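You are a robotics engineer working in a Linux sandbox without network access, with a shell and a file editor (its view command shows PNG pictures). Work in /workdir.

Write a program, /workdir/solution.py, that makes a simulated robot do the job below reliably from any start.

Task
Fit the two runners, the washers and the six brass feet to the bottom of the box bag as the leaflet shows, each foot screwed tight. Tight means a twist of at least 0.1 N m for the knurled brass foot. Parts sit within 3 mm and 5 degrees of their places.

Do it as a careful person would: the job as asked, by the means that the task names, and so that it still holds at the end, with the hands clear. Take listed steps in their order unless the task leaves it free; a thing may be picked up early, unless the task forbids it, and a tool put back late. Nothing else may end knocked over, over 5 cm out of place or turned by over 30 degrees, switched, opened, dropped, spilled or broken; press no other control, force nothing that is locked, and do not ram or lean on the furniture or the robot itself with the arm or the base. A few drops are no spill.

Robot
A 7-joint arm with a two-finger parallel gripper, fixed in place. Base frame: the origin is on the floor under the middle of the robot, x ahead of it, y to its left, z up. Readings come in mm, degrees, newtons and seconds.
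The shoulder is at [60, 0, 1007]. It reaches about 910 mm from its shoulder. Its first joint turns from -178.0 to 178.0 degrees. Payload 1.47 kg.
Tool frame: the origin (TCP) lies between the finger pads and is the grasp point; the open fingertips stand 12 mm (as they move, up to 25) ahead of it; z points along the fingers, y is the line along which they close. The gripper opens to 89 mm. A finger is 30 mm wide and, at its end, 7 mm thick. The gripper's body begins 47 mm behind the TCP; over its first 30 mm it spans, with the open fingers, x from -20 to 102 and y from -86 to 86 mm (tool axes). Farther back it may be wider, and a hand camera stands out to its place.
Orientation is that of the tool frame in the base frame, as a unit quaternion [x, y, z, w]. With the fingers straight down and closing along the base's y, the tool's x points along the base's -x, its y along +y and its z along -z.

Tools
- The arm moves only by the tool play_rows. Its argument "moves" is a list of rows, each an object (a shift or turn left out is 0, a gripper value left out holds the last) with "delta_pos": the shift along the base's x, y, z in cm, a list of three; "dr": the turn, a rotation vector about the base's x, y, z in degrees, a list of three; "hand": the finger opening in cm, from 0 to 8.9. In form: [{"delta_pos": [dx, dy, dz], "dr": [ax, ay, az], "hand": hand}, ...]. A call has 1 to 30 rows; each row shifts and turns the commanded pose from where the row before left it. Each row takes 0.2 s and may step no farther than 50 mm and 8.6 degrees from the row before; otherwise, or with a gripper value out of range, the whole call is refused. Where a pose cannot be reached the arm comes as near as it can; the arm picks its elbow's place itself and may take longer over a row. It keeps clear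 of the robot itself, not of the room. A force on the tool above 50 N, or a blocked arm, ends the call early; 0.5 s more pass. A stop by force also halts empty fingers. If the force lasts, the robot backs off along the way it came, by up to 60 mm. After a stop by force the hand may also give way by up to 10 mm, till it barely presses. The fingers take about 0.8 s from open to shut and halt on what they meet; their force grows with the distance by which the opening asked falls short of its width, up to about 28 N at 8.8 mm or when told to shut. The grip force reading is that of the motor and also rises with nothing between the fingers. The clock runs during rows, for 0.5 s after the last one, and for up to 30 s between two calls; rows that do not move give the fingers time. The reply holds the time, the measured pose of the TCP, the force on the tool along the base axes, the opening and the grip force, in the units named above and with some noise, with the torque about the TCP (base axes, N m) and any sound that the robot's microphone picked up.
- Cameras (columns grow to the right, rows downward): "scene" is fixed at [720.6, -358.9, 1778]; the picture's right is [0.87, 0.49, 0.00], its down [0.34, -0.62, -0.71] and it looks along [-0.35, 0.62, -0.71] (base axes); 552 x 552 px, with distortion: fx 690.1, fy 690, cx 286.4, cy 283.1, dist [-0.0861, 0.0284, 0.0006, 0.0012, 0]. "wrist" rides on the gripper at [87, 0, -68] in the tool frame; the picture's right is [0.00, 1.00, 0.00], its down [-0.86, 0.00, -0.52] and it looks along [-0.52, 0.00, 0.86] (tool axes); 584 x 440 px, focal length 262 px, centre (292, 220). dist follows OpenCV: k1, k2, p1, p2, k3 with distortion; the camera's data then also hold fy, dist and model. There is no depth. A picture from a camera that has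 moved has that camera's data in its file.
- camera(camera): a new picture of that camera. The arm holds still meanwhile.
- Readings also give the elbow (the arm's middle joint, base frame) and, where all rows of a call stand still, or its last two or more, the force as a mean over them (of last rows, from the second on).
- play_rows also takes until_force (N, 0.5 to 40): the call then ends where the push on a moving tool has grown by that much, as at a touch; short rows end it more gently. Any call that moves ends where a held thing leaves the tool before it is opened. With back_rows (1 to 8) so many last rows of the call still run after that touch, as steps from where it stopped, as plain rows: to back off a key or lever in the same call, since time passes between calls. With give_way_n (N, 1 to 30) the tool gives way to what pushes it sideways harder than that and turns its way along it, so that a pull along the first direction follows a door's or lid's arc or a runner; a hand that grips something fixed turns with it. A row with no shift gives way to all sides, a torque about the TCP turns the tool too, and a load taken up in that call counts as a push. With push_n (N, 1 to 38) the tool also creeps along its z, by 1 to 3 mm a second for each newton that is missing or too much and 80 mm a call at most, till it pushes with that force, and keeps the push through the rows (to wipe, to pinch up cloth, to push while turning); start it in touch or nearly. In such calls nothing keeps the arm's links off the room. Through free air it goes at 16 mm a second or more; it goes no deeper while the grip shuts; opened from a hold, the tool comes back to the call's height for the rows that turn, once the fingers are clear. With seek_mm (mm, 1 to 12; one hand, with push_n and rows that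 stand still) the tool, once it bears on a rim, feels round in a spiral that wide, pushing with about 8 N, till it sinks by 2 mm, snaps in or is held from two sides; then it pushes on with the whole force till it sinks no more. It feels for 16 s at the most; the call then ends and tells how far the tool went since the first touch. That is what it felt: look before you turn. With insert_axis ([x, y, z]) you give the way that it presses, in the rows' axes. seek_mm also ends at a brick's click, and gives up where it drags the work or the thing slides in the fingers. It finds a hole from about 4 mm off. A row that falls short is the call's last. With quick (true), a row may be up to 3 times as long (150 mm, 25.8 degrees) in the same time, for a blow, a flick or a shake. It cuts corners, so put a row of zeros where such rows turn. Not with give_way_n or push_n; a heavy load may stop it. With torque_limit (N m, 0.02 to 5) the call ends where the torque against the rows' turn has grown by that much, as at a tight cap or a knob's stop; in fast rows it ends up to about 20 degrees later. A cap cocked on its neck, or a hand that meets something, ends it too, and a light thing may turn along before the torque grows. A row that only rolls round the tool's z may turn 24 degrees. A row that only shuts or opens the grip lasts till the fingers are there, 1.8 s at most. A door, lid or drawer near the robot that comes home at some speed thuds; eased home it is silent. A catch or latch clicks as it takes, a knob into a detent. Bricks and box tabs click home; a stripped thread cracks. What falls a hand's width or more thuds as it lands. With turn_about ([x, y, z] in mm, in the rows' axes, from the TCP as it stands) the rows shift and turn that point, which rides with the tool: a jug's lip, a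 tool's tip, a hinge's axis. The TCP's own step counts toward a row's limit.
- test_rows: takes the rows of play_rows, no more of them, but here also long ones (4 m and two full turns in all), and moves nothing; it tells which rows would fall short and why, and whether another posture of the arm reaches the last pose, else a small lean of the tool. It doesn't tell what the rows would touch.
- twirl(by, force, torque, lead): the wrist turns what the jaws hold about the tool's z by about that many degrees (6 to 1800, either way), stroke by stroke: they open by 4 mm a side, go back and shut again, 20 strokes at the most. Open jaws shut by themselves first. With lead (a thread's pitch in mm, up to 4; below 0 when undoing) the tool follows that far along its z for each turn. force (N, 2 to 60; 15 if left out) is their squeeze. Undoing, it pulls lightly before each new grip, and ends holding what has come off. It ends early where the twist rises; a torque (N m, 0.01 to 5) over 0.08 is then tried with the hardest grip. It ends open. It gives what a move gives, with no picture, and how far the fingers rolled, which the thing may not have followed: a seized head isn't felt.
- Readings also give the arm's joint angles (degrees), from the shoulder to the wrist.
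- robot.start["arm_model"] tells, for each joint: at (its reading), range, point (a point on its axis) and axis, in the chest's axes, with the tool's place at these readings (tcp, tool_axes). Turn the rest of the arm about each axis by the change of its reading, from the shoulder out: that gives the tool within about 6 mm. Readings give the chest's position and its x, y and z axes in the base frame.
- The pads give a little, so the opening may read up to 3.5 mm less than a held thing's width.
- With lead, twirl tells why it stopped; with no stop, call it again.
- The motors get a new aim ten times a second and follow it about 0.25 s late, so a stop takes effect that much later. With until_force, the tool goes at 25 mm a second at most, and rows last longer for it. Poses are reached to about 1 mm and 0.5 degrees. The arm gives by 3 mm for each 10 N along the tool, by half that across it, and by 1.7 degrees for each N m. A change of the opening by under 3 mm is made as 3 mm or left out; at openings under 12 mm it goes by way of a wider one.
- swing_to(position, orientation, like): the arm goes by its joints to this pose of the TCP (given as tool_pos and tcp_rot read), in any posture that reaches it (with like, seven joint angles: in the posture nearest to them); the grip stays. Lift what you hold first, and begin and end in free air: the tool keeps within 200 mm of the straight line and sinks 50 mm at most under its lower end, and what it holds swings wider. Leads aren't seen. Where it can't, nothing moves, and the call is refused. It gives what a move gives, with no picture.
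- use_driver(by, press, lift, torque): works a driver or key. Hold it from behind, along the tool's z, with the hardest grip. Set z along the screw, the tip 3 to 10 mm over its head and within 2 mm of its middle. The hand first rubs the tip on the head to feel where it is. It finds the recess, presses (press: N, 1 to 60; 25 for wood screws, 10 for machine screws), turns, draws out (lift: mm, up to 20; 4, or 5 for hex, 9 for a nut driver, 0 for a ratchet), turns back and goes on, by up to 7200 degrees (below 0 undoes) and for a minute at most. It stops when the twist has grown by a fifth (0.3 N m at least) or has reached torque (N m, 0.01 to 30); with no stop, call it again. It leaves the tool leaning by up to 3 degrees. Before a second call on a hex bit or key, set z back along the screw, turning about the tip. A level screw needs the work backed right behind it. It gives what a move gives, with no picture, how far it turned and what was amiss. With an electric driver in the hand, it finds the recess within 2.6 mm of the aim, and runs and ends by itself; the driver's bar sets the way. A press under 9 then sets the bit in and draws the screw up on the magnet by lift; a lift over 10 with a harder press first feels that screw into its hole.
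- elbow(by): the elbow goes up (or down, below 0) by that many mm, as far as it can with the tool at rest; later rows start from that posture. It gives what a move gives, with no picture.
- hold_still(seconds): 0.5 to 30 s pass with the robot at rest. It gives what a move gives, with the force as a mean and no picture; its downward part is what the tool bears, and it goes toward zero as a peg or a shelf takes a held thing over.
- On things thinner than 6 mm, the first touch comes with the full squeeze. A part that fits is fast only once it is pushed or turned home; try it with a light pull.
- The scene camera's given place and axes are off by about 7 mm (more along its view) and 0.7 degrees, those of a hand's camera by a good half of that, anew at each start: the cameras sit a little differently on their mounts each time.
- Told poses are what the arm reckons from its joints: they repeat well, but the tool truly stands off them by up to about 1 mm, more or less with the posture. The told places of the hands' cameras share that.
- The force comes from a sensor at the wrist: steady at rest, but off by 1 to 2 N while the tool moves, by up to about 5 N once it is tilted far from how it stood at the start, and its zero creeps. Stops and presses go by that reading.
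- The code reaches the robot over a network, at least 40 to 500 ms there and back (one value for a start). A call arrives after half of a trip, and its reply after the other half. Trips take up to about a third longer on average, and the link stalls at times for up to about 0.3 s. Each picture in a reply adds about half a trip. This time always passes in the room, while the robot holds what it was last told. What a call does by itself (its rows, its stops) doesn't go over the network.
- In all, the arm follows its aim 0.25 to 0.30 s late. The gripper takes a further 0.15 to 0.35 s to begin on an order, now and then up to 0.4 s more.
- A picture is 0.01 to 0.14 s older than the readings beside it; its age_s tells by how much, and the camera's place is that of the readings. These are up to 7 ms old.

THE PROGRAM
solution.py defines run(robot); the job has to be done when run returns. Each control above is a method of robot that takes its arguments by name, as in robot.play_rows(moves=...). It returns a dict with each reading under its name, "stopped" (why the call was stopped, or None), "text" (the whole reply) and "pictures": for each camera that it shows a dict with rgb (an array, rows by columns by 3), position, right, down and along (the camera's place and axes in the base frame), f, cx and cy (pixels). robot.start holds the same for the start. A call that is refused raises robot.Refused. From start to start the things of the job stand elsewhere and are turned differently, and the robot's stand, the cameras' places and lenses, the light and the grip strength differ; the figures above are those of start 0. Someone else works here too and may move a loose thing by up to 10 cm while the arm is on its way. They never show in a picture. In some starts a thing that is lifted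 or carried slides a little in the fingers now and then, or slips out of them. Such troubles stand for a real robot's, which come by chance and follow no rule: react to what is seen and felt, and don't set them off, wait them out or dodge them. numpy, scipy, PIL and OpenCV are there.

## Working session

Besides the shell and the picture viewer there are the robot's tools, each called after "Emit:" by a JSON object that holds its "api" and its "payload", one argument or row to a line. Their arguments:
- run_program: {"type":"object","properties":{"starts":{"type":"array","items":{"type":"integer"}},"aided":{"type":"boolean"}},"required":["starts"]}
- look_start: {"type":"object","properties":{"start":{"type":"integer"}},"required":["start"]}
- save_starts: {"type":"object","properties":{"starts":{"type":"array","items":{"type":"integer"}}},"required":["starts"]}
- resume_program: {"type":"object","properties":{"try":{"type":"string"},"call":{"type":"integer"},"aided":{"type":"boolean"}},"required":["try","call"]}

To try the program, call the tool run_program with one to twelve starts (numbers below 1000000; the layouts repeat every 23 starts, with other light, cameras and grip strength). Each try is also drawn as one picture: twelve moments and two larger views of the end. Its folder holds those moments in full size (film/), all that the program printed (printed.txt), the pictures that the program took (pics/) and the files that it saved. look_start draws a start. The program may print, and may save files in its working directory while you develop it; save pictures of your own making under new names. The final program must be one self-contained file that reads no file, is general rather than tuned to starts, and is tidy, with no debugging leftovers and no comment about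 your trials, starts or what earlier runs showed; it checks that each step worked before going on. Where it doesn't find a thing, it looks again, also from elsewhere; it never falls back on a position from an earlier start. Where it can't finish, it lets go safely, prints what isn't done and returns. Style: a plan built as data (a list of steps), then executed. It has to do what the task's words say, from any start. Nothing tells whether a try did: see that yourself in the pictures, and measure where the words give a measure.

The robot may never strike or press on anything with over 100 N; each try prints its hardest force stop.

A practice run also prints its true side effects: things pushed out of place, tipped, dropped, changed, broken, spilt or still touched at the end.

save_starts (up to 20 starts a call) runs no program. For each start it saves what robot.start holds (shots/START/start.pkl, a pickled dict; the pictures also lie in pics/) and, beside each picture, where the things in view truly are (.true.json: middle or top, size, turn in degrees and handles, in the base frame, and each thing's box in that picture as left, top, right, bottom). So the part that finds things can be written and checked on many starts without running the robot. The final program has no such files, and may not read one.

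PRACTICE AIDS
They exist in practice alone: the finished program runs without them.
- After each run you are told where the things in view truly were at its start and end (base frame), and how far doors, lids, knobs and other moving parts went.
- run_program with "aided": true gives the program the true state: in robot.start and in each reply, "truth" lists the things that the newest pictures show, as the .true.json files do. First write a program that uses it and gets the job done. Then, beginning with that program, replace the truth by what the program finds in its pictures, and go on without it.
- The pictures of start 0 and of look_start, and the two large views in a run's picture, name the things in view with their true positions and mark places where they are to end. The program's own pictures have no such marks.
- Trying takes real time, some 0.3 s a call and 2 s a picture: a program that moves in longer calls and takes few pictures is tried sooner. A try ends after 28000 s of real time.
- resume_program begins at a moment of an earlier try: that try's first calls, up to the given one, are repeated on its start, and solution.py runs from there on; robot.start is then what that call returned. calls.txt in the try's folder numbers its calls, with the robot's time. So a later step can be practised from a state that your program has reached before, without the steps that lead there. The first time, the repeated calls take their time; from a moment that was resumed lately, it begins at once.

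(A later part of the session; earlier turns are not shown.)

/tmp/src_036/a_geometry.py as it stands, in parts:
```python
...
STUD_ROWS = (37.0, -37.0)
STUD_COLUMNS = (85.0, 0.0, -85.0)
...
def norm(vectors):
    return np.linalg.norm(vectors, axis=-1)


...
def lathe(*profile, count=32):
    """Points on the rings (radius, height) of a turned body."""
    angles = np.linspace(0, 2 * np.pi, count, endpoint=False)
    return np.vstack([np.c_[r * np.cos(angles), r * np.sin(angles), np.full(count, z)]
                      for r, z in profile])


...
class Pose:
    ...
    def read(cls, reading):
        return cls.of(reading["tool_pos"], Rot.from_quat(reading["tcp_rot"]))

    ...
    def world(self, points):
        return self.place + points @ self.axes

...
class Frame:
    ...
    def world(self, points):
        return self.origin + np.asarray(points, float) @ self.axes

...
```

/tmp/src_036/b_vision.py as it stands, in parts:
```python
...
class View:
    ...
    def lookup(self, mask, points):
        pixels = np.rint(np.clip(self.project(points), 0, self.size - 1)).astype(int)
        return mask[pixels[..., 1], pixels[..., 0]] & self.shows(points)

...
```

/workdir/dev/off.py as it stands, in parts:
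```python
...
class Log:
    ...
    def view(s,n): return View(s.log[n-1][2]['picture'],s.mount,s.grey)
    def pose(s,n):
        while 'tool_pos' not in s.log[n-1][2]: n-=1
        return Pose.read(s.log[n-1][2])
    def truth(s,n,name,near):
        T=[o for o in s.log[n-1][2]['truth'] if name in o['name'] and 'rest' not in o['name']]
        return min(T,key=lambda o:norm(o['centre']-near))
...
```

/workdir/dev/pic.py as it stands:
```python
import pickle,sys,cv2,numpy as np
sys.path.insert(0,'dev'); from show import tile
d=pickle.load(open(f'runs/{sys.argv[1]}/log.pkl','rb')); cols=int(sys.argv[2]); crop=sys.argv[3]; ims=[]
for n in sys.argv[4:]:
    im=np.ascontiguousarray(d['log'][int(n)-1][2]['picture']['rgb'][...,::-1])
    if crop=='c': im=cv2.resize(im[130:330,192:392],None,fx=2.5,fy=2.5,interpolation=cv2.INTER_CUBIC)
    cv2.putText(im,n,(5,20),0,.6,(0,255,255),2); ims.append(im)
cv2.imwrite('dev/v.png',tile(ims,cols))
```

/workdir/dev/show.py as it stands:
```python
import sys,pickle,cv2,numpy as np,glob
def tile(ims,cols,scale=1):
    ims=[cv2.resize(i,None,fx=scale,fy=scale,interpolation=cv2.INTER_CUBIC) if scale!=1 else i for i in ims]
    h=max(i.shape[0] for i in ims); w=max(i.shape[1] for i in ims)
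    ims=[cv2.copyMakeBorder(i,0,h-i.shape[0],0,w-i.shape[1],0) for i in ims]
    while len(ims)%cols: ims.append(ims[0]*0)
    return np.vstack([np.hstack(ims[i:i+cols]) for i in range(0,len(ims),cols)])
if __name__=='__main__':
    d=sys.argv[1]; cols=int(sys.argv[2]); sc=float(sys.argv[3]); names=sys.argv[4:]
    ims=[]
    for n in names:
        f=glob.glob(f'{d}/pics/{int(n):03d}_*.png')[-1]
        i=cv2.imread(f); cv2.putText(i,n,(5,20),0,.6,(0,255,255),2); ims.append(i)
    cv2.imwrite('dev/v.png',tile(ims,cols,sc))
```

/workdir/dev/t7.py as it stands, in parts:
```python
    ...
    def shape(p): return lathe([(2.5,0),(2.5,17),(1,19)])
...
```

Emit:
{"api": "run_program", "payload": {
  "starts": [35,37,38,39,40,41,42,43,44,45,51,56],
  "aided": true
}}

```text
start 35: the program ran to its end; ended at 950 s after 425 calls; force stops 0; side effects: none; picture: runs/036_start35/film.png
truly, at the start (base frame, mm): tan leather runner middle [454.0, 144.0, 759.0], turned -96.0 degrees; tan leather runner middle [510.0, 138.0, 759.0], turned -96.0 degrees; black washer middle [482.0, 352.0, 758.0], turned -102.0 degrees; black washer middle [540.0, 340.0, 758.0], turned -102.0 degrees; black washer middle [599.0, 327.0, 758.0], turned -102.0 degrees; black washer middle [558.0, -92.0, 758.0], turned -94.0 degrees; black washer middle [618.0, -96.0, 758.0], turned -94.0 degrees; black washer middle [677.0, -101.0, 758.0], turned -94.0 degrees; knurled brass foot middle [758.0, 367.0, 747.0], turned -105.0 degrees; knurled brass foot middle [777.0, 426.0, 747.0], turned -38.0 degrees; knurled brass foot middle [566.0, 407.0, 755.0], turned 129.0 degrees; knurled brass foot middle [526.0, -27.0, 747.0], turned 144.0 degrees; knurled brass foot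 middle [443.0, -98.0, 747.0], turned -14.0 degrees; knurled brass foot middle [827.0, -167.0, 747.0], turned 147.0 degrees
truly, at the end (base frame, mm): tan leather runner middle [690.0, 126.0, 867.0], turned -90.0 degrees; tan leather runner middle [616.0, 126.0, 867.0], turned -90.0 degrees; black washer middle [689.0, 41.0, 873.0], turned -146.0 degrees; black washer middle [691.0, 211.0, 873.0], turned -120.0 degrees; black washer middle [617.0, 211.0, 873.0], turned -117.0 degrees; black washer middle [691.0, 126.0, 873.0], turned -62.0 degrees; black washer middle [616.0, 126.0, 873.0], turned -68.0 degrees; knurled brass foot middle [690.0, 126.0, 886.0], turned -65.0 degrees; knurled brass foot middle [690.0, 41.0, 886.0], turned -136.0 degrees; knurled brass foot middle [616.0, 126.0, 886.0], turned -140.0 degrees; knurled brass foot middle [690.0, 211.0, 886.0], turned 76.0 degrees; knurled brass foot middle [616.0, 211.0, 886.0], turned -111.0 degrees; runner rest middle [482.0, 141.0, 747.0], turned -96.0 degrees; upturned box bag middle [650.0, 126.0, 816.0], turned -90.0 degrees; fittings board middle [615.0, -123.0, 751.0], turned -94.0 degrees; red tint bottle middle [484.0, -244.0, 782.0], turned -94.0 degrees
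screw on the far middle foot: the foot has moved
The job is done.

start 37: the program ran to its end; ended at 1141 s after 421 calls; force stops 0; side effects: none; picture: runs/036_start37/film.png
truly, at the start (base frame, mm): tan leather runner middle [308.0, 358.0, 759.0], turned -47.0 degrees; tan leather runner middle [350.0, 396.0, 759.0], turned -47.0 degrees; black washer middle [212.0, 575.0, 758.0], turned -45.0 degrees; black washer middle [255.0, 617.0, 758.0], turned -45.0 degrees; black washer middle [297.0, 660.0, 758.0], turned -45.0 degrees; black washer middle [473.0, 304.0, 758.0], turned -45.0 degrees; black washer middle [515.0, 346.0, 758.0], turned -45.0 degrees; black washer middle [558.0, 388.0, 758.0], turned -45.0 degrees; knurled brass foot middle [121.0, 642.0, 747.0], turned -25.0 degrees; knurled brass foot middle [193.0, 706.0, 747.0], turned 67.0 degrees; knurled brass foot middle [147.0, 518.0, 747.0], turned -95.0 degrees; knurled brass foot middle [627.0, 446.0, 747.0], turned 111.0 degrees; knurled brass foot middle [465.0, 191.0, 747.0], turned 164.0 degrees; knurled brass foot middle [574.0, 504.0, 747.0], turned -48.0 degrees; upturned box bag middle [407.0, 514.0, 816.0], turned -45.0 degrees; runner rest middle [329.0, 377.0, 747.0], turned -47.0 degrees
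truly, at the end (base frame, mm): tan leather runner middle [435.0, 540.0, 867.0], turned -45.0 degrees; tan leather runner middle [383.0, 488.0, 867.0], turned -45.0 degrees; black washer middle [436.0, 541.0, 873.0], turned -59.0 degrees; black washer middle [495.0, 480.0, 873.0], turned -154.0 degrees; black washer middle [443.0, 428.0, 873.0], turned -119.0 degrees; black washer middle [376.0, 601.0, 873.0], turned -7.0 degrees; black washer middle [323.0, 548.0, 873.0], turned -12.0 degrees; black washer middle [383.0, 489.0, 873.0], turned -38.0 degrees; knurled brass foot middle [383.0, 489.0, 886.0], turned 137.0 degrees; knurled brass foot middle [495.0, 481.0, 886.0], turned -146.0 degrees; knurled brass foot middle [323.0, 549.0, 886.0], turned -51.0 degrees; knurled brass foot middle [435.0, 541.0, 886.0], turned -170.0 degrees; knurled brass foot middle [375.0, 601.0, 886.0], turned -103.0 degrees; knurled brass foot middle [443.0, 428.0, 886.0], turned -3.0 degrees; runner rest middle [329.0, 377.0, 747.0], turned -47.0 degrees; upturned box bag middle [407.0, 513.0, 816.0], turned -45.0 degrees
The job is done.

start 38: the program ran to its end; ended at 1041 s after 456 calls; force stops 0; side effects: none; picture: runs/036_start38/film.png
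truly, at the start (base frame, mm): tan leather runner middle [251.0, 420.0, 759.0], turned -50.0 degrees; tan leather runner middle [294.0, 456.0, 759.0], turned -50.0 degrees; black washer middle [137.0, 622.0, 758.0], turned -44.0 degrees; black washer middle [179.0, 666.0, 758.0], turned -44.0 degrees; black washer middle [220.0, 709.0, 758.0], turned -44.0 degrees; black washer middle [403.0, 238.0, 758.0], turned -14.0 degrees; black washer middle [418.0, 296.0, 758.0], turned -14.0 degrees; black washer middle [432.0, 354.0, 758.0], turned -14.0 degrees; knurled brass foot middle [175.0, 553.0, 747.0], turned -75.0 degrees; knurled brass foot middle [41.0, 571.0, 747.0], turned 54.0 degrees; knurled brass foot middle [331.0, 789.0, 747.0], turned 162.0 degrees; knurled brass foot middle [517.0, 607.0, 747.0], turned 119.0 degrees; knurled brass foot middle [215.0, 378.0, 747.0], turned 53.0 degrees; knurled brass foot middle [456.0, 662.0, 747.0], turned 83.0 degrees; runner rest middle [273.0, 438.0, 747.0], turned -50.0 degrees; upturned box bag middle [372.0, 549.0, 816.0], turned -45.0 degrees
truly, at the end (base frame, mm): tan leather runner middle [400.0, 575.0, 867.0], turned -45.0 degrees; tan leather runner middle [348.0, 523.0, 867.0], turned -45.0 degrees; black washer middle [347.0, 523.0, 873.0], turned -75.0 degrees; black washer middle [400.0, 575.0, 873.0], turned -55.0 degrees; black washer middle [288.0, 584.0, 873.0], turned -41.0 degrees; black washer middle [340.0, 635.0, 873.0], turned -2.0 degrees; black washer middle [459.0, 515.0, 873.0], turned -23.0 degrees; knurled brass foot middle [340.0, 636.0, 886.0], turned -27.0 degrees; knurled brass foot middle [287.0, 584.0, 886.0], turned -138.0 degrees; knurled brass foot middle [348.0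, 524.0, 886.0], turned -162.0 degrees; knurled brass foot middle [400.0, 576.0, 886.0], turned 94.0 degrees; knurled brass foot middle [460.0, 516.0, 886.0], turned 98.0 degrees; runner rest middle [273.0, 438.0, 747.0], turned -50.0 degrees; upturned box bag middle [372.0, 548.0, 816.0], turned -45.0 degrees; fittings board middle [443.0, 289.0, 751.0], turned -14.0 degrees; red tint bottle middle [515.0, 170.0, 782.0], turned -49.0 degrees
screw on the far middle foot: the foot has moved
The job is done.

start 39: the program ran to its end; ended at 1264 s after 507 calls; force stops 0; side effects: none; picture: runs/036_start39/film.png
truly, at the start (base frame, mm): tan leather runner middle [136.0, 384.0, 759.0], turned -45.0 degrees; tan leather runner middle [176.0, 424.0, 759.0], turned -45.0 degrees; black washer middle [45.0, 571.0, 758.0], turned -30.0 degrees; black washer middle [75.0, 623.0, 758.0], turned -30.0 degrees; black washer middle [104.0, 676.0, 758.0], turned -30.0 degrees; black washer middle [332.0, 303.0, 758.0], turned -45.0 degrees; black washer middle [374.0, 346.0, 758.0], turned -45.0 degrees; black washer middle [416.0, 388.0, 758.0], turned -45.0 degrees; knurled brass foot middle [217.0, 711.0, 747.0], turned -106.0 degrees; knurled brass foot middle [24.0, 481.0, 747.0], turned -1.0 degrees; knurled brass foot middle [199.0, 800.0, 747.0], turned 57.0 degrees; knurled brass foot middle [89.0, 373.0, 747.0], turned 154.0 degrees; knurled brass foot middle [402.0, 232.0, 747.0], turned 152.0 degrees; knurled brass foot middle [257.0, 288.0, 747.0], turned 20.0 degrees; upturned box bag middle [266.0, 514.0, 816.0], turned -45.0 degrees; runner rest middle [156.0, 404.0, 747.0], turned -45.0 degrees
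truly, at the end (base frame, mm): tan leather runner middle [293.0, 542.0, 867.0], turned -45.0 degrees; tan leather runner middle [241.0, 490.0, 867.0], turned -45.0 degrees; black washer middle [353.0, 482.0, 873.0], turned -66.0 degrees; black washer middle [302.0, 429.0, 873.0], turned -46.0 degrees; knurled brass foot middle [181.0, 549.0, 886.0], turned -123.0 degrees; knurled brass foot middle [301.0, 429.0, 886.0], turned -72.0 degrees; knurled brass foot middle [353.0, 482.0, 886.0], turned -95.0 degrees; knurled brass foot middle [233.0, 601.0, 886.0], turned 98.0 degrees; upturned box bag middle [265.0, 513.0, 816.0], turned -45.0 degrees; runner rest middle [156.0, 404.0, 747.0], turned -45.0 degrees; fittings board middle [393.0, 327.0, 751.0], turned -45.0 degrees; red tint bottle middle [409.0, 135.0, 782.0], turned -49.0 degrees; black tint bottle middle [464.0, 190.0, 782.0], turned -25.0 degrees; blue tint bottle middle [520.0, 246.0, 782.0], turned -61.0 degrees; fittings board middle [51.0, 637.0, 751.0], turned -30.0 degrees
screw on the near middle foot: the arm was stopped: stopped in row 4: the held thing left the tool; the commanded pose is now the measured one
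screw on the near middle foot: the arm was stopped: stopped in row 5: the held thing left the tool; the commanded pose is now the measured one
The job is done.

start 40: the program ran to its end; ended at 1539 s after 611 calls; force stops 0; side effects: none; picture: runs/036_start40/film.png
truly, at the start (base frame, mm): tan leather runner middle [294.0, 373.0, 759.0], turned -49.0 degrees; tan leather runner middle [336.0, 410.0, 759.0], turned -49.0 degrees; black washer middle [223.0, 573.0, 758.0], turned -29.0 degrees; black washer middle [252.0, 626.0, 758.0], turned -29.0 degrees; black washer middle [281.0, 678.0, 758.0], turned -29.0 degrees; black washer middle [462.0, 250.0, 758.0], turned -47.0 degrees; black washer middle [506.0, 291.0, 758.0], turned -47.0 degrees; black washer middle [550.0, 332.0, 758.0], turned -47.0 degrees; knurled brass foot middle [189.0, 495.0, 747.0], turned 5.0 degrees; knurled brass foot middle [269.0, 779.0, 747.0], turned -105.0 degrees; knurled brass foot middle [482.0, 599.0, 747.0], turned -102.0 degrees; knurled brass foot middle [437.0, 314.0, 747.0], turned 152.0 degrees; knurled brass foot middle [517.0, 159.0, 747.0], turned 30.0 degrees; knurled brass foot middle [626.0, 301.0, 750.0], turned 144.0 degrees; red tint bottle middle [550.0, 135.0, 782.0], turned -49.0 degrees; fittings board middle [524.0, 271.0, 751.0], turned -47.0 degrees
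truly, at the end (base frame, mm): tan leather runner middle [436.0, 540.0, 867.0], turned -45.0 degrees; tan leather runner middle [383.0, 488.0, 867.0], turned -45.0 degrees; black washer middle [383.0, 488.0, 873.0], turned -76.0 degrees; black washer middle [443.0, 428.0, 873.0], turned -69.0 degrees; black washer middle [375.0, 600.0, 873.0], turned -48.0 degrees; black washer middle [435.0, 540.0, 873.0], turned -15.0 degrees; black washer middle [495.0, 480.0, 873.0], turned -30.0 degrees; black washer middle [323.0, 548.0, 873.0], turned -14.0 degrees; knurled brass foot middle [376.0, 601.0, 886.0], turned 49.0 degrees; knurled brass foot middle [323.0, 549.0, 886.0], turned -53.0 degrees; knurled brass foot middle [496.0, 480.0, 886.0], turned -76.0 degrees; knurled brass foot middle [436.0, 541.0, 886.0], turned -130.0 degrees; knurled brass foot middle [443.0, 428.0, 886.0], turned 34.0 degrees; knurled brass foot middle [383.0, 488.0, 886.0], turned -99.0 degrees; runner rest middle [315.0, 392.0, 747.0], turned -49.0 degrees; upturned box bag middle [407.0, 513.0, 816.0], turned -45.0 degrees
screw on the near left foot: the foot has moved
screw on the near middle foot: the fingers met something 14 mm above the foot
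screw on the near right foot: the fingers met something 19 mm above the foot
screw on the near right foot: the fingers met something 15 mm above the foot
screw on the near right foot: the foot is not where it was seen
The job is done.

start 41: the program ran to its end; ended at 916 s after 430 calls; force stops 0; side effects: none; picture: runs/036_start41/film.png
truly, at the start (base frame, mm): tan leather runner middle [222.0, 351.0, 759.0], turned -43.0 degrees; tan leather runner middle [260.0, 392.0, 759.0], turned -43.0 degrees; black washer middle [109.0, 555.0, 758.0], turned -49.0 degrees; black washer middle [155.0, 594.0, 758.0], turned -49.0 degrees; black washer middle [200.0, 633.0, 758.0], turned -49.0 degrees; black washer middle [394.0, 321.0, 758.0], turned -46.0 degrees; black washer middle [438.0, 362.0, 758.0], turned -46.0 degrees; black washer middle [481.0, 404.0, 758.0], turned -46.0 degrees; knurled brass foot middle [19.0, 532.0, 747.0], turned 90.0 degrees; knurled brass foot middle [229.0, 744.0, 747.0], turned 99.0 degrees; knurled brass foot middle [333.0, 701.0, 747.0], turned 102.0 degrees; knurled brass foot middle [416.0, 210.0, 747.0], turned -132.0 degrees; knurled brass foot middle [312.0, 244.0, 747.0], turned 164.0 degrees; knurled brass foot middle [550.0, 495.0, 747.0], turned 46.0 degrees; fittings board middle [137.0, 615.0, 751.0], turned -49.0 degrees
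truly, at the end (base frame, mm): tan leather runner middle [364.0, 541.0, 867.0], turned -45.0 degrees; tan leather runner middle [311.0, 489.0, 867.0], turned -45.0 degrees; black washer middle [363.0, 541.0, 873.0], turned -78.0 degrees; black washer middle [424.0, 481.0, 873.0], turned -82.0 degrees; black washer middle [371.0, 429.0, 873.0], turned -97.0 degrees; black washer middle [304.0, 601.0, 873.0], turned -14.0 degrees; black washer middle [311.0, 489.0, 873.0], turned 14.0 degrees; knurled brass foot middle [372.0, 429.0, 886.0], turned 120.0 degrees; knurled brass foot middle [251.0, 549.0, 886.0], turned 169.0 degrees; knurled brass foot middle [311.0, 489.0, 886.0], turned 155.0 degrees; knurled brass foot middle [364.0, 541.0, 886.0], turned -41.0 degrees; knurled brass foot middle [304.0, 601.0, 886.0], turned -108.0 degrees; knurled brass foot middle [424.0, 481.0, 886.0], turned 121.0 degrees; runner rest middle [241.0, 371.0, 747.0], turned -43.0 degrees; upturned box bag middle [336.0, 513.0, 816.0], turned -45.0 degrees; fittings board middle [456.0, 343.0, 751.0], turned -46.0 degrees
screw on the far middle foot: the foot has moved
The job is done.

start 42: the program ran to its end; ended at 1052 s after 412 calls; force stops 0; side effects: none; picture: runs/036_start42/film.png
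truly, at the start (base frame, mm): tan leather runner middle [153.0, 347.0, 759.0], turned -53.0 degrees; tan leather runner middle [198.0, 381.0, 759.0], turned -53.0 degrees; black washer middle [12.0, 515.0, 758.0], turned -40.0 degrees; black washer middle [50.0, 561.0, 758.0], turned -40.0 degrees; black washer middle [89.0, 607.0, 758.0], turned -40.0 degrees; black washer middle [311.0, 251.0, 758.0], turned -43.0 degrees; black washer middle [352.0, 295.0, 758.0], turned -43.0 degrees; black washer middle [393.0, 339.0, 758.0], turned -43.0 degrees; knurled brass foot middle [201.0, 709.0, 747.0], turned 84.0 degrees; knurled brass foot middle [94.0, 728.0, 747.0], turned -79.0 degrees; knurled brass foot middle [575.0, 387.0, 747.0], turned 132.0 degrees; knurled brass foot middle [282.0, 192.0, 747.0], turned -120.0 degrees; knurled brass foot middle [520.0, 379.0, 747.0], turned -17.0 degrees; upturned box bag middle [266.0, 514.0, 816.0], turned -45.0 degrees; runner rest middle [176.0, 364.0, 747.0], turned -53.0 degrees; fittings board middle [372.0, 276.0, 751.0], turned -43.0 degrees
truly, at the end (base frame, mm): tan leather runner middle [293.0, 542.0, 867.0], turned -45.0 degrees; tan leather runner middle [241.0, 490.0, 867.0], turned -45.0 degrees; black washer middle [301.0, 429.0, 873.0], turned -68.0 degrees; black washer middle [354.0, 481.0, 873.0], turned -67.0 degrees; black washer middle [294.0, 541.0, 873.0], turned -18.0 degrees; knurled brass foot middle [301.0, 429.0, 886.0], turned 20.0 degrees; knurled brass foot middle [353.0, 482.0, 886.0], turned -134.0 degrees; knurled brass foot middle [293.0, 542.0, 886.0], turned -43.0 degrees; upturned box bag middle [265.0, 514.0, 816.0], turned -45.0 degrees; runner rest middle [176.0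, 364.0, 747.0], turned -53.0 degrees; fittings board middle [372.0, 276.0, 751.0], turned -43.0 degrees; red tint bottle middle [409.0, 135.0, 782.0], turned -49.0 degrees; black tint bottle middle [464.0, 190.0, 782.0], turned -25.0 degrees; fittings board middle [30.0, 579.0, 751.0], turned -40.0 degrees; blue tint bottle middle [520.0, 246.0, 782.0], turned -61.0 degrees
put on the near middle washer: the washer has tipped over on its stud
The job is done.

start 43: the program ran to its end; ended at 978 s after 413 calls; force stops 0; side effects: none; picture: runs/036_start43/film.png
truly, at the start (base frame, mm): tan leather runner middle [179.0, 319.0, 759.0], turned -48.0 degrees; tan leather runner middle [221.0, 356.0, 759.0], turned -48.0 degrees; black washer middle [114.0, 601.0, 758.0], turned -49.0 degrees; black washer middle [159.0, 641.0, 758.0], turned -49.0 degrees; black washer middle [205.0, 680.0, 758.0], turned -49.0 degrees; black washer middle [414.0, 311.0, 758.0], turned -44.0 degrees; black washer middle [456.0, 355.0, 758.0], turned -44.0 degrees; black washer middle [497.0, 398.0, 758.0], turned -44.0 degrees; knurled brass foot middle [80.0, 435.0, 747.0], turned -5.0 degrees; knurled brass foot middle [160.0, 721.0, 755.0], turned -93.0 degrees; knurled brass foot middle [125.0, 523.0, 747.0], turned 76.0 degrees; knurled brass foot middle [573.0, 306.0, 747.0], turned -175.0 degrees; knurled brass foot middle [428.0, 230.0, 747.0], turned 99.0 degrees; knurled brass foot middle [351.0, 292.0, 747.0], turned -76.0 degrees
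truly, at the end (base frame, mm): tan leather runner middle [328.0, 506.0, 867.0], turned -45.0 degrees; tan leather runner middle [277.0, 454.0, 867.0], turned -45.0 degrees; black washer middle [329.0, 507.0, 873.0], turned -99.0 degrees; black washer middle [276.0, 454.0, 873.0], turned -62.0 degrees; black washer middle [269.0, 566.0, 873.0], turned -44.0 degrees; black washer middle [389.0, 446.0, 873.0], turned -29.0 degrees; black washer middle [216.0, 514.0, 873.0], turned -13.0 degrees; black washer middle [336.0, 394.0, 873.0], turned -28.0 degrees; knurled brass foot middle [389.0, 447.0, 886.0], turned 24.0 degrees; knurled brass foot middle [328.0, 507.0, 886.0], turned 13.0 degrees; knurled brass foot middle [216.0, 514.0, 886.0], turned 61.0 degrees; knurled brass foot middle [276.0, 454.0, 886.0], turned -26.0 degrees; knurled brass foot middle [337.0, 394.0, 886.0], turned 10.0 degrees; knurled brass foot middle [268.0, 566.0, 886.0], turned -2.0 degrees; upturned box bag middle [300.0, 478.0, 816.0], turned -45.0 degrees; runner rest middle [200.0, 337.0, 747.0], turned -48.0 degrees
lay the near runner: the runner does not go on its stud
The job is done.

start 44: the program ran to its end; ended at 832 s after 381 calls; force stops 0; side effects: none; picture: runs/036_start44/film.png
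truly, at the start (base frame, mm): tan leather runner middle [212.0, 368.0, 759.0], turned -55.0 degrees; tan leather runner middle [258.0, 400.0, 759.0], turned -55.0 degrees; black washer middle [162.0, 544.0, 758.0], turned -45.0 degrees; black washer middle [204.0, 586.0, 758.0], turned -45.0 degrees; black washer middle [247.0, 629.0, 758.0], turned -45.0 degrees; black washer middle [397.0, 231.0, 758.0], turned -44.0 degrees; black washer middle [438.0, 275.0, 758.0], turned -44.0 degrees; black washer middle [480.0, 318.0, 758.0], turned -44.0 degrees; knurled brass foot middle [327.0, 664.0, 747.0], turned 168.0 degrees; knurled brass foot middle [294.0, 695.0, 747.0], turned 15.0 degrees; knurled brass foot middle [83.0, 457.0, 747.0], turned 154.0 degrees; knurled brass foot middle [345.0, 290.0, 747.0], turned -92.0 degrees; knurled brass foot middle [575.0, 346.0, 747.0], turned -128.0 degrees; knurled brass foot middle [591.0, 269.0, 747.0], turned 130.0 degrees; fittings board middle [458.0, 256.0, 751.0], turned -44.0 degrees; upturned box bag middle [372.0, 478.0, 816.0], turned -45.0 degrees
truly, at the end (base frame, mm): tan leather runner middle [401.0, 506.0, 867.0], turned -45.0 degrees; tan leather runner middle [348.0, 454.0, 867.0], turned -45.0 degrees; black washer middle [348.0, 454.0, 873.0], turned -53.0 degrees; black washer middle [408.0, 393.0, 873.0], turned -72.0 degrees; black washer middle [340.0, 566.0, 873.0], turned -54.0 degrees; black washer middle [288.0, 514.0, 873.0], turned -1.0 degrees; black washer middle [400.0, 506.0, 873.0], turned -6.0 degrees; black washer middle [460.0, 445.0, 873.0], turned -19.0 degrees; knurled brass foot middle [348.0, 454.0, 886.0], turned 154.0 degrees; knurled brass foot middle [461.0,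 446.0, 886.0], turned -37.0 degrees; knurled brass foot middle [408.0, 393.0, 886.0], turned 170.0 degrees; knurled brass foot middle [340.0, 566.0, 886.0], turned 0.0 degrees; knurled brass foot middle [288.0, 514.0, 886.0], turned -36.0 degrees; knurled brass foot middle [400.0, 506.0, 886.0], turned -83.0 degrees; upturned box bag middle [372.0, 478.0, 816.0], turned -45.0 degrees; runner rest middle [235.0, 384.0, 747.0], turned -55.0 degrees
The job is done.

start 45: the program ran to its end; ended at 1129 s after 421 calls; force stops 0; side effects: none; picture: runs/036_start45/film.png
truly, at the start (base frame, mm): tan leather runner middle [323.0, 125.0, 759.0], turned -92.0 degrees; tan leather runner middle [379.0, 123.0, 759.0], turned -92.0 degrees; black washer middle [399.0, 270.0, 758.0], turned -90.0 degrees; black washer middle [459.0, 270.0, 758.0], turned -90.0 degrees; black washer middle [519.0, 270.0, 758.0], turned -90.0 degrees; black washer middle [426.0, -97.0, 758.0], turned -93.0 degrees; black washer middle [486.0, -100.0, 758.0], turned -93.0 degrees; black washer middle [546.0, -104.0, 758.0], turned -93.0 degrees; knurled brass foot middle [454.0, 327.0, 755.0], turned 16.0 degrees; knurled brass foot middle [664.0, 345.0, 747.0], turned -115.0 degrees; knurled brass foot middle [340.0, 264.0, 747.0], turned 56.0 degrees; knurled brass foot middle [343.0, -66.0, 747.0], turned -110.0 degrees; knurled brass foot middle [333.0, -143.0, 747.0], turned 148.0 degrees; knurled brass foot middle [385.0, -215.0, 747.0], turned 130.0 degrees; upturned box bag middle [501.0, 75.0, 816.0], turned -90.0 degrees; fittings board middle [485.0, -127.0, 751.0], turned -93.0 degrees
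truly, at the end (base frame, mm): tan leather runner middle [540.0, 73.0, 867.0], turned -90.0 degrees; tan leather runner middle [466.0, 74.0, 867.0], turned -90.0 degrees; black washer middle [540.0, 158.0, 873.0], turned -121.0 degrees; black washer middle [540.0, -11.0, 873.0], turned -116.0 degrees; black washer middle [466.0, 158.0, 873.0], turned -100.0 degrees; black washer middle [466.0, 73.0, 873.0], turned -11.0 degrees; black washer middle [466.0, -12.0, 873.0], turned -49.0 degrees; black washer middle [540.0, 74.0, 873.0], turned -37.0 degrees; knurled brass foot middle [540.0, 74.0, 886.0], turned 40.0 degrees; knurled brass foot middle [466.0, -11.0, 886.0], turned -84.0 degrees; knurled brass foot middle [540.0, -11.0, 886.0], turned 117.0 degrees; knurled brass foot middle [540.0, 159.0, 886.0], turned -19.0 degrees; knurled brass foot middle [466.0, 159.0, 886.0], turned -105.0 degrees; knurled brass foot middle [466.0, 74.0, 886.0], turned -140.0 degrees; upturned box bag middle [500.0, 74.0, 816.0], turned -90.0 degrees; runner rest middle [351.0, 124.0, 747.0], turned -92.0 degrees
lay the near runner: the runner does not go on its stud
The job is done.

start 51: the program ran to its end; ended at 1297 s after 569 calls; force stops 0; side effects: none; picture: runs/036_start51/film.png
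truly, at the start (base frame, mm): tan leather runner middle [263.0, 406.0, 759.0], turned -49.0 degrees; tan leather runner middle [306.0, 442.0, 759.0], turned -49.0 degrees; black washer middle [178.0, 603.0, 758.0], turned -39.0 degrees; black washer middle [216.0, 649.0, 758.0], turned -39.0 degrees; black washer middle [254.0, 696.0, 758.0], turned -39.0 degrees; black washer middle [456.0, 359.0, 758.0], turned -41.0 degrees; black washer middle [495.0, 404.0, 758.0], turned -41.0 degrees; black washer middle [535.0, 449.0, 758.0], turned -41.0 degrees; knurled brass foot middle [394.0, 684.0, 747.0], turned 45.0 degrees; knurled brass foot middle [112.0, 531.0, 747.0], turned 144.0 degrees; knurled brass foot middle [151.0, 751.0, 747.0], turned 41.0 degrees; knurled brass foot middle [376.0, 313.0, 747.0], turned 123.0 degrees; knurled brass foot middle [597.0, 523.0, 747.0], turned 31.0 degrees; knurled brass foot middle [479.0, 254.0, 747.0], turned 130.0 degrees; runner rest middle [284.0, 424.0, 747.0], turned -49.0 degrees; upturned box bag middle [372.0, 549.0, 816.0], turned -45.0 degrees
truly, at the end (base frame, mm): tan leather runner middle [400.0, 577.0, 867.0], turned -45.0 degrees; tan leather runner middle [348.0, 525.0, 867.0], turned 135.0 degrees; black washer middle [340.0, 638.0, 873.0], turned -46.0 degrees; black washer middle [409.0, 465.0, 873.0], turned -104.0 degrees; black washer middle [288.0, 585.0, 873.0], turned -28.0 degrees; black washer middle [400.0, 577.0, 873.0], turned -27.0 degrees; black washer middle [348.0, 525.0, 873.0], turned -3.0 degrees; black washer middle [461.0, 516.0, 873.0], turned -33.0 degrees; knurled brass foot middle [348.0, 525.0, 886.0], turned 83.0 degrees; knurled brass foot middle [341.0, 637.0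, 886.0], turned 174.0 degrees; knurled brass foot middle [408.0, 465.0, 886.0], turned 121.0 degrees; knurled brass foot middle [401.0, 577.0, 886.0], turned -167.0 degrees; knurled brass foot middle [288.0, 585.0, 886.0], turned 124.0 degrees; knurled brass foot middle [461.0, 517.0, 886.0], turned 177.0 degrees; runner rest middle [285.0, 424.0, 747.0], turned -49.0 degrees; upturned box bag middle [373.0, 549.0, 816.0], turned -45.0 degrees
screw on the near middle foot: the arm was stopped: stopped in row 5: the held thing left the tool; the commanded pose is now the measured one
screw on the near middle foot: the foot is not where it was seen
screw on the near middle foot: the foot lay in too tight a place and had to be drawn out
screw on the near right foot: the foot is not where it was seen
The job is done.

start 56: the program ran to its end; ended at 982 s after 433 calls; force stops 0; side effects: none; picture: runs/036_start56/film.png
truly, at the start (base frame, mm): tan leather runner middle [216.0, 441.0, 759.0], turned -32.0 degrees; tan leather runner middle [246.0, 488.0, 759.0], turned -32.0 degrees; black washer middle [126.0, 650.0, 758.0], turned -45.0 degrees; black washer middle [169.0, 692.0, 758.0], turned -45.0 degrees; black washer middle [211.0, 735.0, 758.0], turned -45.0 degrees; black washer middle [395.0, 370.0, 758.0], turned -43.0 degrees; black washer middle [435.0, 415.0, 758.0], turned -43.0 degrees; black washer middle [476.0, 459.0, 758.0], turned -43.0 degrees; knurled brass foot middle [111.0, 795.0, 747.0], turned 175.0 degrees; knurled brass foot middle [143.0, 589.0, 747.0], turned 108.0 degrees; knurled brass foot middle [35.0, 668.0, 747.0], turned 160.0 degrees; knurled brass foot middle [362.0, 270.0, 747.0], turned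 147.0 degrees; knurled brass foot middle [507.0, 380.0, 755.0], turned -32.0 degrees; knurled brass foot middle [564.0, 372.0, 747.0], turned -31.0 degrees; runner rest middle [231.0, 464.0, 747.0], turned -32.0 degrees
truly, at the end (base frame, mm): tan leather runner middle [364.0, 612.0, 867.0], turned -45.0 degrees; tan leather runner middle [312.0, 559.0, 867.0], turned -45.0 degrees; black washer middle [253.0, 619.0, 873.0], turned -59.0 degrees; black washer middle [424.0, 553.0, 873.0], turned -56.0 degrees; black washer middle [365.0, 612.0, 873.0], turned -41.0 degrees; black washer middle [313.0, 559.0, 873.0], turned -31.0 degrees; black washer middle [373.0, 500.0, 873.0], turned -43.0 degrees; black washer middle [305.0, 672.0, 873.0], turned 51.0 degrees; knurled brass foot middle [312.0, 559.0, 886.0], turned 126.0 degrees; knurled brass foot middle [304.0, 672.0, 886.0], turned 166.0 degrees; knurled brass foot middle [373.0, 500.0, 886.0], turned -31.0 degrees; knurled brass foot middle [425.0, 552.0, 886.0], turned -134.0 degrees; knurled brass foot middle [364.0, 612.0, 886.0], turned 43.0 degrees; knurled brass foot middle [252.0, 619.0, 886.0], turned 137.0 degrees; runner rest middle [231.0, 464.0, 747.0], turned -32.0 degrees; upturned box bag middle [337.0, 584.0, 816.0], turned -45.0 degrees
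lay the far runner: the runner has slid in the jaws
screw on the far middle foot: the foot has slid in the jaws
The job is done.
```

```bash
cd /workdir; for s in 40 42 43 45; do echo "== $s"; grep -v elbow runs/036_start$s/trace.txt | grep -B4 '!!' | cut -c1-165; done
```

```text
== 40
# 319 screw on the near left foot
    325 locate foot [268.8 779.1 746.1] shift [-0.2 -0.  -0. ] tilt 0 true-est [ 0.4 -0.1  1. ] tilt 0
    grasp [ 87.3 286.2 746. ] yaw 30 p 22 r 0 o 30 room 10 slack 7 [-6.  -0.  23.2] lean 22
    328 last_look foot shift [0. 0. 0.] tilt 0.0 err inf true-est [ 39.4 -54.1   1. ] tilt 0
  !! 328 the foot has moved
--
    grasp [  3.   -3.1 872.7] yaw 92 p -14 r 0 o 29 room 1 slack 73 [-4.8 -0.  21.2] lean 76
  415 play_rows t1066 [399.6 524.  921. ] F [-0.6 -0.3  0.2] g 30. J [ 67.  36.  -8.  -9.  73. -73.] None []
    416 last_look foot shift [-0.5  0.7  0. ] tilt 90.0 err 0.19 true-est [ 1.   0.4 -0.7] tilt 87
  417 play_rows t1070 [402.3 523.6 906.1] F [-1.1 -0.4  0.6] g 30. J [ 67.  37.  -8.  -9.  71. -73.] stopped in row 12: the force on the tool changed by as much  []
  !! 417 the fingers met something 14 mm above the foot
--
    grasp [  2.8  -2.8 872.7] yaw 90 p 0 r 0 o 24 room 1 slack 85 [ 0.  0. 17.] lean 90
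  483 play_rows t1245 [413.3 515.4 919.3] F [-0.8 -0.3  0.1] g 24.1 J [ 49.  33.   9.  -5.  67. -77.] None []
    484 last_look foot shift [-0.3  0.2  0. ] tilt 90.0 err 0.28 true-est [ 0.1 -0.2 -0.7] tilt 87
  485 play_rows t1248 [413.4 515.2 908.5] F [-1.4 -0.8  0.5] g 23.8 J [ 49.  33.   9.  -6.  66. -76.] stopped in row 9: the force on the tool changed by as much a []
  !! 485 the fingers met something 19 mm above the foot
--
    513 locate foot [413.6 513.8 875.7] shift [-0.3  1.  -3.4] tilt 90 true-est [-0.3  0.2 -0.2] tilt 87
    grasp [  2.8  -3.  872.2] yaw 93 p -21 r -0 o 28 room 1 slack 70 [ 0.4 -0.  22.1] lean 69
  517 play_rows t1321 [397.8 524.6 921.4] F [-1.1  0.   0.4] g 29.7 J [ 50.  40.  22. -33.  81. -61.] None []
  519 play_rows t1325 [402.9 522.4 906.7] F [-1.6 -0.4  1.1] g 29. J [ 50.  40.  22. -34.  78. -61.] stopped in row 11: the force on the tool changed by as much  []
  !! 519 the fingers met something 15 mm above the foot
    map 542 [0, 0, 2] edge 328. top 863.3 [-4.4 -1.4 -4.6 -0.1 -0.3  0.3]
    549 locate foot [426.8 702.7 747.9] None
  !! 549 the foot is not where it was seen
== 42
    202 bag_shift stud shift [0.1 0.3 0. ] tilt 0.0 err 0.47 
  204 play_rows t450 [242.8 495.2 898.6] F [ 0.1 -0.9  0. ] g 24. J [69. 22.  1. -1. 70. -4.] stopped in row 18: the force on the tool changed by as much  []
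  205 play_rows t454 [242.7 495.1 898.5] F [-0.1 -1.6  2.4] g 24. J [69. 22.  1. -1. 70. -4.] None []
    206 sight_hold washer shift [0. 0. 0.] tilt 0.3 err inf true-est [ 0.5 -1.  -0.3] tilt 0
  !! 206 the washer has tipped over on its stud
== 43
    69 bag_shift stud shift [-0.2  0.2  0. ] tilt 0.0 err 0.46 
    69 bag_shift stud shift [-0.1 -0.1  0. ] tilt 0.0 err 0.58 
  71 play_rows t139 [277.9 454.8 903.5] F [ 0.4 -0.5  0.1] g 25.9 J [ 75.  11. -11.   3.  55. -72.] stopped in row 10: the force on the tool changed by as much  []
  72 play_rows t142 [276.8 453.7 901.8] F [ 0.  -0.9  0.5] g 25.9 J [ 75.  10. -11.   3.  54. -72.] None []
  !! 72 the runner does not go on its stud
== 45
    101 bag_shift stud shift [ 0.  -0.1  0. ] tilt 0.0 err 0.44 
    101 bag_shift stud shift [-0.4  0.1  0. ] tilt 0.0 err 0.44 
  103 play_rows t246 [468.1  76.9 907.4] F [-0.2 -0.3 -0.1] g 25.9 J [ 18.  -6.  -7.  -1.  52. -79.] stopped in row 10: the force on the tool changed by as much  []
  104 play_rows t250 [467.   76.6 895.8] F [-0.2 -0.3 -0.7] g 25.9 J [ 18.  -5.  -7.  -1.  50. -79.] None []
  !! 104 the runner does not go on its stud
```

```bash
cd /workdir; grep -v elbow runs/036_start40/trace.txt | sed -n '/^# 3[5-9][0-9] screw on the near middle/,/!! 417/p' | cut -c1-165; grep -v elbow runs/036_start40/trace.txt | sed -n '/!! 549/,$p' | cut -c1-165 | head -12; for s in 43 45; do grep -v elbow runs/036_start$s/trace.txt | grep -B9 -A3 '!!' | cut -c1-165; done; python3 dev/pic.py 036_start40 3 f 416 484 518; cp dev/v.png dev/v1.png;  python3 dev/pic.py 036_start42 2 c 202 206; python3 - <<'E'
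import cv2,numpy as np
a=cv2.imread('dev/v1.png'); b=cv2.imread('dev/v.png'); b=np.pad(b,((0,0),(0,a.shape[1]-b.shape[1]),(0,0))); cv2.imwrite('dev/v.png',np.vstack([a,b]))
E
```

```text
# 386 screw on the near middle foot
    392 locate foot [517.8 158.  751.3] shift [-0.7  0.5 -3.6] tilt 180 true-est [-0.1  0.5 -0.6] tilt 180
    grasp [-175.8 -328.3  747.6] yaw 82 p -22 r 0 o 46 room 8 slack 242 [-2.7 -0.  24.9] lean 158
    397 last_look foot shift [ 0.3 -0.3  0. ] tilt 180.0 err 0.47 true-est [-0.4  0.8 -0.6] tilt 180
  398 play_rows t1014 [514.7 169.1 770.7] F [-0.8 -0.3  0.7] g 45.2 J [ 52.  23. -26. -24.  30. -78.] None []
    rest [  0.    0.  874.7] yaw 90 p 53 o 24 room 3 tilt 106
  402 play_rows t1027 [428.6 495.2 896.3] F [ 0.  -0.2 -1.5] g 18.2 J [  42.   39.   -7.   58.   79. -123.] None []
  403 play_rows t1031 [421.5 502.7 889.6] F [ 0.4 -0.4  0.7] g 18.2 J [  42.   39.   -6.   58.   77. -124.] None []
    412 locate foot [408.  516.3 870.1] shift [ 5.5 -1.4  2.6] tilt 90 true-est [ 0.4  1.1 -0.7] tilt 87
    grasp [  3.   -3.1 872.7] yaw 92 p -14 r 0 o 29 room 1 slack 73 [-4.8 -0.  21.2] lean 76
  415 play_rows t1066 [399.6 524.  921. ] F [-0.6 -0.3  0.2] g 30. J [ 67.  36.  -8.  -9.  73. -73.] None []
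    416 last_look foot shift [-0.5  0.7  0. ] tilt 90.0 err 0.19 true-est [ 1.   0.4 -0.7] tilt 87
  417 play_rows t1070 [402.3 523.6 906.1] F [-1.1 -0.4  0.6] g 30. J [ 67.  37.  -8.  -9.  71. -73.] stopped in row 12: the force on the tool changed by as much  []
  !! 417 the fingers met something 14 mm above the foot
  !! 549 the foot is not where it was seen
    map 569 [0, 0, 1] edge 328. top 863.3 [-4.4 -1.4 -4.6 -0.1 -0.3  0.3]
    576 locate foot [413.7 514.2 876.8] shift [-0.4  0.3 -4.2] tilt 90 true-est [-0.3  0.5 -0.7] tilt 87
    grasp [  2.6  -3.2 872.7] yaw 93 p -28 r -0 o 28 room 1 slack 64 [ 3.   0.  21.9] lean 62
  580 play_rows t1453 [395.8 527.3 920. ] F [-0.9  0.1  0.7] g 27.1 J [ 59.  41.  13. -34.  83. -61.] None []
  582 play_rows t1458 [406.7 517.6 892.3] F [-2.3 -0.1  1.2] g 26.7 J [ 57.  41.  13. -35.  79. -60.] None []
    rest [  0.   42.5 876.8] yaw 0 p 31 o 30 room 7 tilt 32
  587 play_rows t1473 [371.  536.1 891.8] F [-0.9 -0.3  0.5] g 18.5 J [ 62.  19.  -2. -26.  16.  39.] stopped in row 15: the force on the tool changed by as much  []
    594 locate foot [380.5 545.5 870.1] shift [-4.4 -4.   0.4] tilt 0 true-est [-0.1  0.5 -0.5] tilt 0
    grasp [ -4.6  42.2 870.5] yaw 0 p 0 r 0 o 30 room 3 slack 82 [ 0.   0.  20.7] lean 0
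  596 play_rows t1489 [375.8 541.6 921.7] F [-0.6 -0.3  0.1] g 30. J [54. 33.  8. -4. 68. 17.] None []
    597 last_look foot shift [0.4 0.5 0. ] tilt 0.0 err 0.62 true-est [-0.5 -0.  -0.5] tilt 0
    grasp [-145.9  -29.5  758.7] yaw 87 p 0 r 0 o 38 room 7 slack 165 [ 0.   0.  19.9] lean -0
    63 last_look runner shift [-0.  -0.3  0. ] tilt 0.0 err 0.39 true-est [-0.1  0.7  0.3] tilt 0
  64 play_rows t126 [221.8 355.7 777.9] F [0.3 0.  0.1] g 38.4 J [ 80.   7. -14.   4.  27. -69.] None []
    69 sight_hold runner shift [-0.1 -0.  -0.5] tilt 0.2 err 0.47 true-est [ 0.1 -0.1  1.2] tilt 0
    69 bag_shift stud shift [-0.1  0.2  0. ] tilt 0.0 err 0.58 
    69 bag_shift stud shift [-0.2  0.2  0. ] tilt 0.0 err 0.46 
    69 bag_shift stud shift [-0.1 -0.1  0. ] tilt 0.0 err 0.58 
  71 play_rows t139 [277.9 454.8 903.5] F [ 0.4 -0.5  0.1] g 25.9 J [ 75.  11. -11.   3.  55. -72.] stopped in row 10: the force on the tool changed by as much  []
  72 play_rows t142 [276.8 453.7 901.8] F [ 0.  -0.9  0.5] g 25.9 J [ 75.  10. -11.   3.  54. -72.] None []
  !! 72 the runner does not go on its stud
    depth runner 3.1 lean 0.2
    76 sight_hold runner shift [-0.  -0.2  0.4] tilt 0.9 err 0.36 true-est [-0.3  0.8  0.8] tilt 1
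    76 bag_shift stud shift [-1.1 -0.6  0. ] tilt 0.0 err 0.42 
  91 play_rows t220 [498.4 118.  889.5] F [ 0.1 -0.2 -0.6] g 32.3 J [ 118.  -13. -101.  -16.   52.  -63.] None []
  97 swing_to t233 [ 434.8   64.1 1030.4] F [ 0.  -0.2 -0.6] g 25.9 J [  9. -19.   0.   0.  73.   0.] None []
  98 hold_still t235 [ 434.7   64.3 1030.3] F [ 0.  -0.2 -0.7] g 25.9 J [  9. -19.   0.   0.  73.   0.] None []
    101 sight_hold runner shift [-0.  -0.4 -0.1] tilt 0.3 err 0.36 true-est [-0.2 -0.2 -0.7] tilt 1
    101 bag_shift stud shift [0.4 0.  0. ] tilt 0.0 err 0.50 
    101 bag_shift stud shift [ 0.  -0.1  0. ] tilt 0.0 err 0.44 
    101 bag_shift stud shift [-0.4  0.1  0. ] tilt 0.0 err 0.44 
  103 play_rows t246 [468.1  76.9 907.4] F [-0.2 -0.3 -0.1] g 25.9 J [ 18.  -6.  -7.  -1.  52. -79.] stopped in row 10: the force on the tool changed by as much  []
  104 play_rows t250 [467.   76.6 895.8] F [-0.2 -0.3 -0.7] g 25.9 J [ 18.  -5.  -7.  -1.  50. -79.] None []
  !! 104 the runner does not go on its stud
    depth runner 13.0 lean 0.2
    108 sight_hold runner shift [0.2 0.  0.3] tilt 0.4 err 0.35 true-est [-0.7 -0.9 -0.5] tilt 1
    108 bag_shift stud shift [ 0.  -0.1  0. ] tilt 0.0 err 0.28 
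```

View /workdir/dev/v.png

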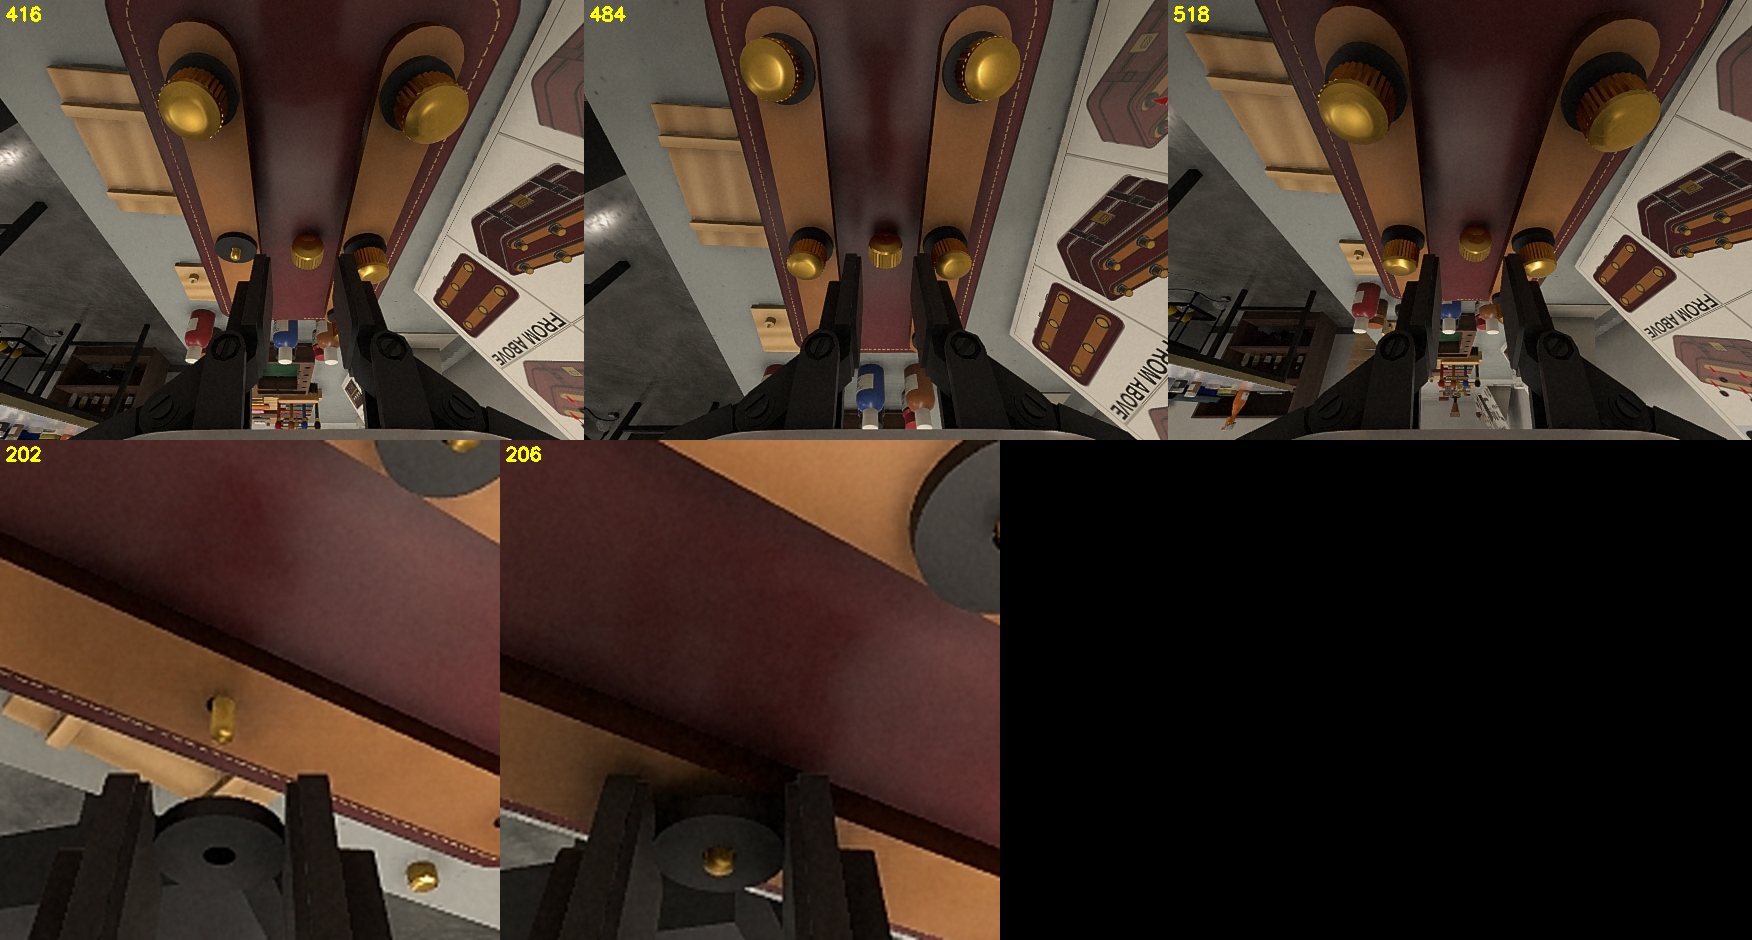

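```bash
cd /workdir; cat > dev/t59.py <<'E'
exec(open('dev/off.py').read())
import re
R=[]
for run in sorted(glob.glob('runs/03[026]*')):
    try: L=Log(run[5:])
    except Exception: continue
    for i,l in enumerate(L.trace):
        m=re.match(r'\s+(\d+) sight_hold washer',l)
        if not m or 'bag_shift' in L.trace[i+1] or 'slid' in L.trace[i+1]: continue
        n=int(m[1]); v=L.view(n); pose=L.pose(n); o=L.truth(n,'washer',pose.world(np.array([0,0,20.])))
        tips=np.array([L.frame.world([*s,L.top+19]) for s in product(STUD_ROWS,STUD_COLUMNS)]); tip=tips[norm(tips-o['centre']).argmin()]
        w=np.r_[tip[:2],o['centre'][2]]
        b=v.lookup(v.brass>0.2,tip+lathe((1.2,-2),count=12)).mean(); k=v.lookup(v.black,w+lathe((8,2),count=16)).mean()
        R.append((b,k,tip[2]-o['centre'][2],o['tilt'],run[5:],n))
print(len(R))
for r in sorted(R)[:6]: print(r)
for r in sorted(R,key=lambda r:r[1])[:6]: print(r)
print(max(r[3] for r in R))
E
python3 dev/t59.py
```

```text
151
(np.float64(0.0), np.float64(1.0), np.float64(0.6797292307220459), 6, '032_start32', 253)
(np.float64(0.25), np.float64(1.0), np.float64(5.723648854003386), 2, '036_start51', 236)
(np.float64(0.5), np.float64(1.0), np.float64(6.368760468087089), 1, '032_start33', 120)
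(np.float64(0.5), np.float64(1.0), np.float64(7.723648854003386), 0, '036_start51', 146)
(np.float64(0.5833333333333334), np.float64(1.0), np.float64(2.5477594272523447), 20, '032_start27', 118)
(np.float64(0.5833333333333334), np.float64(1.0), np.float64(6.700198350641699), 0, '036_start45', 270)
(np.float64(1.0), np.float64(0.875), np.float64(9.979594577413877), 0, '032_start31', 166)
(np.float64(1.0), np.float64(0.875), np.float64(9.557925150172423), 0, '032_start36', 225)
(np.float64(1.0), np.float64(0.875), np.float64(9.54504923575496), 0, '036_start42', 230)
(np.float64(1.0), np.float64(0.875), np.float64(6.723648854003386), 9, '036_start51', 121)
(np.float64(1.0), np.float64(0.9375), np.float64(8.995573479202335), 0, '030_start16', 46)
(np.float64(1.0), np.float64(0.9375), np.float64(4.908829591282938), 0, '032_start23', 146)
20
```

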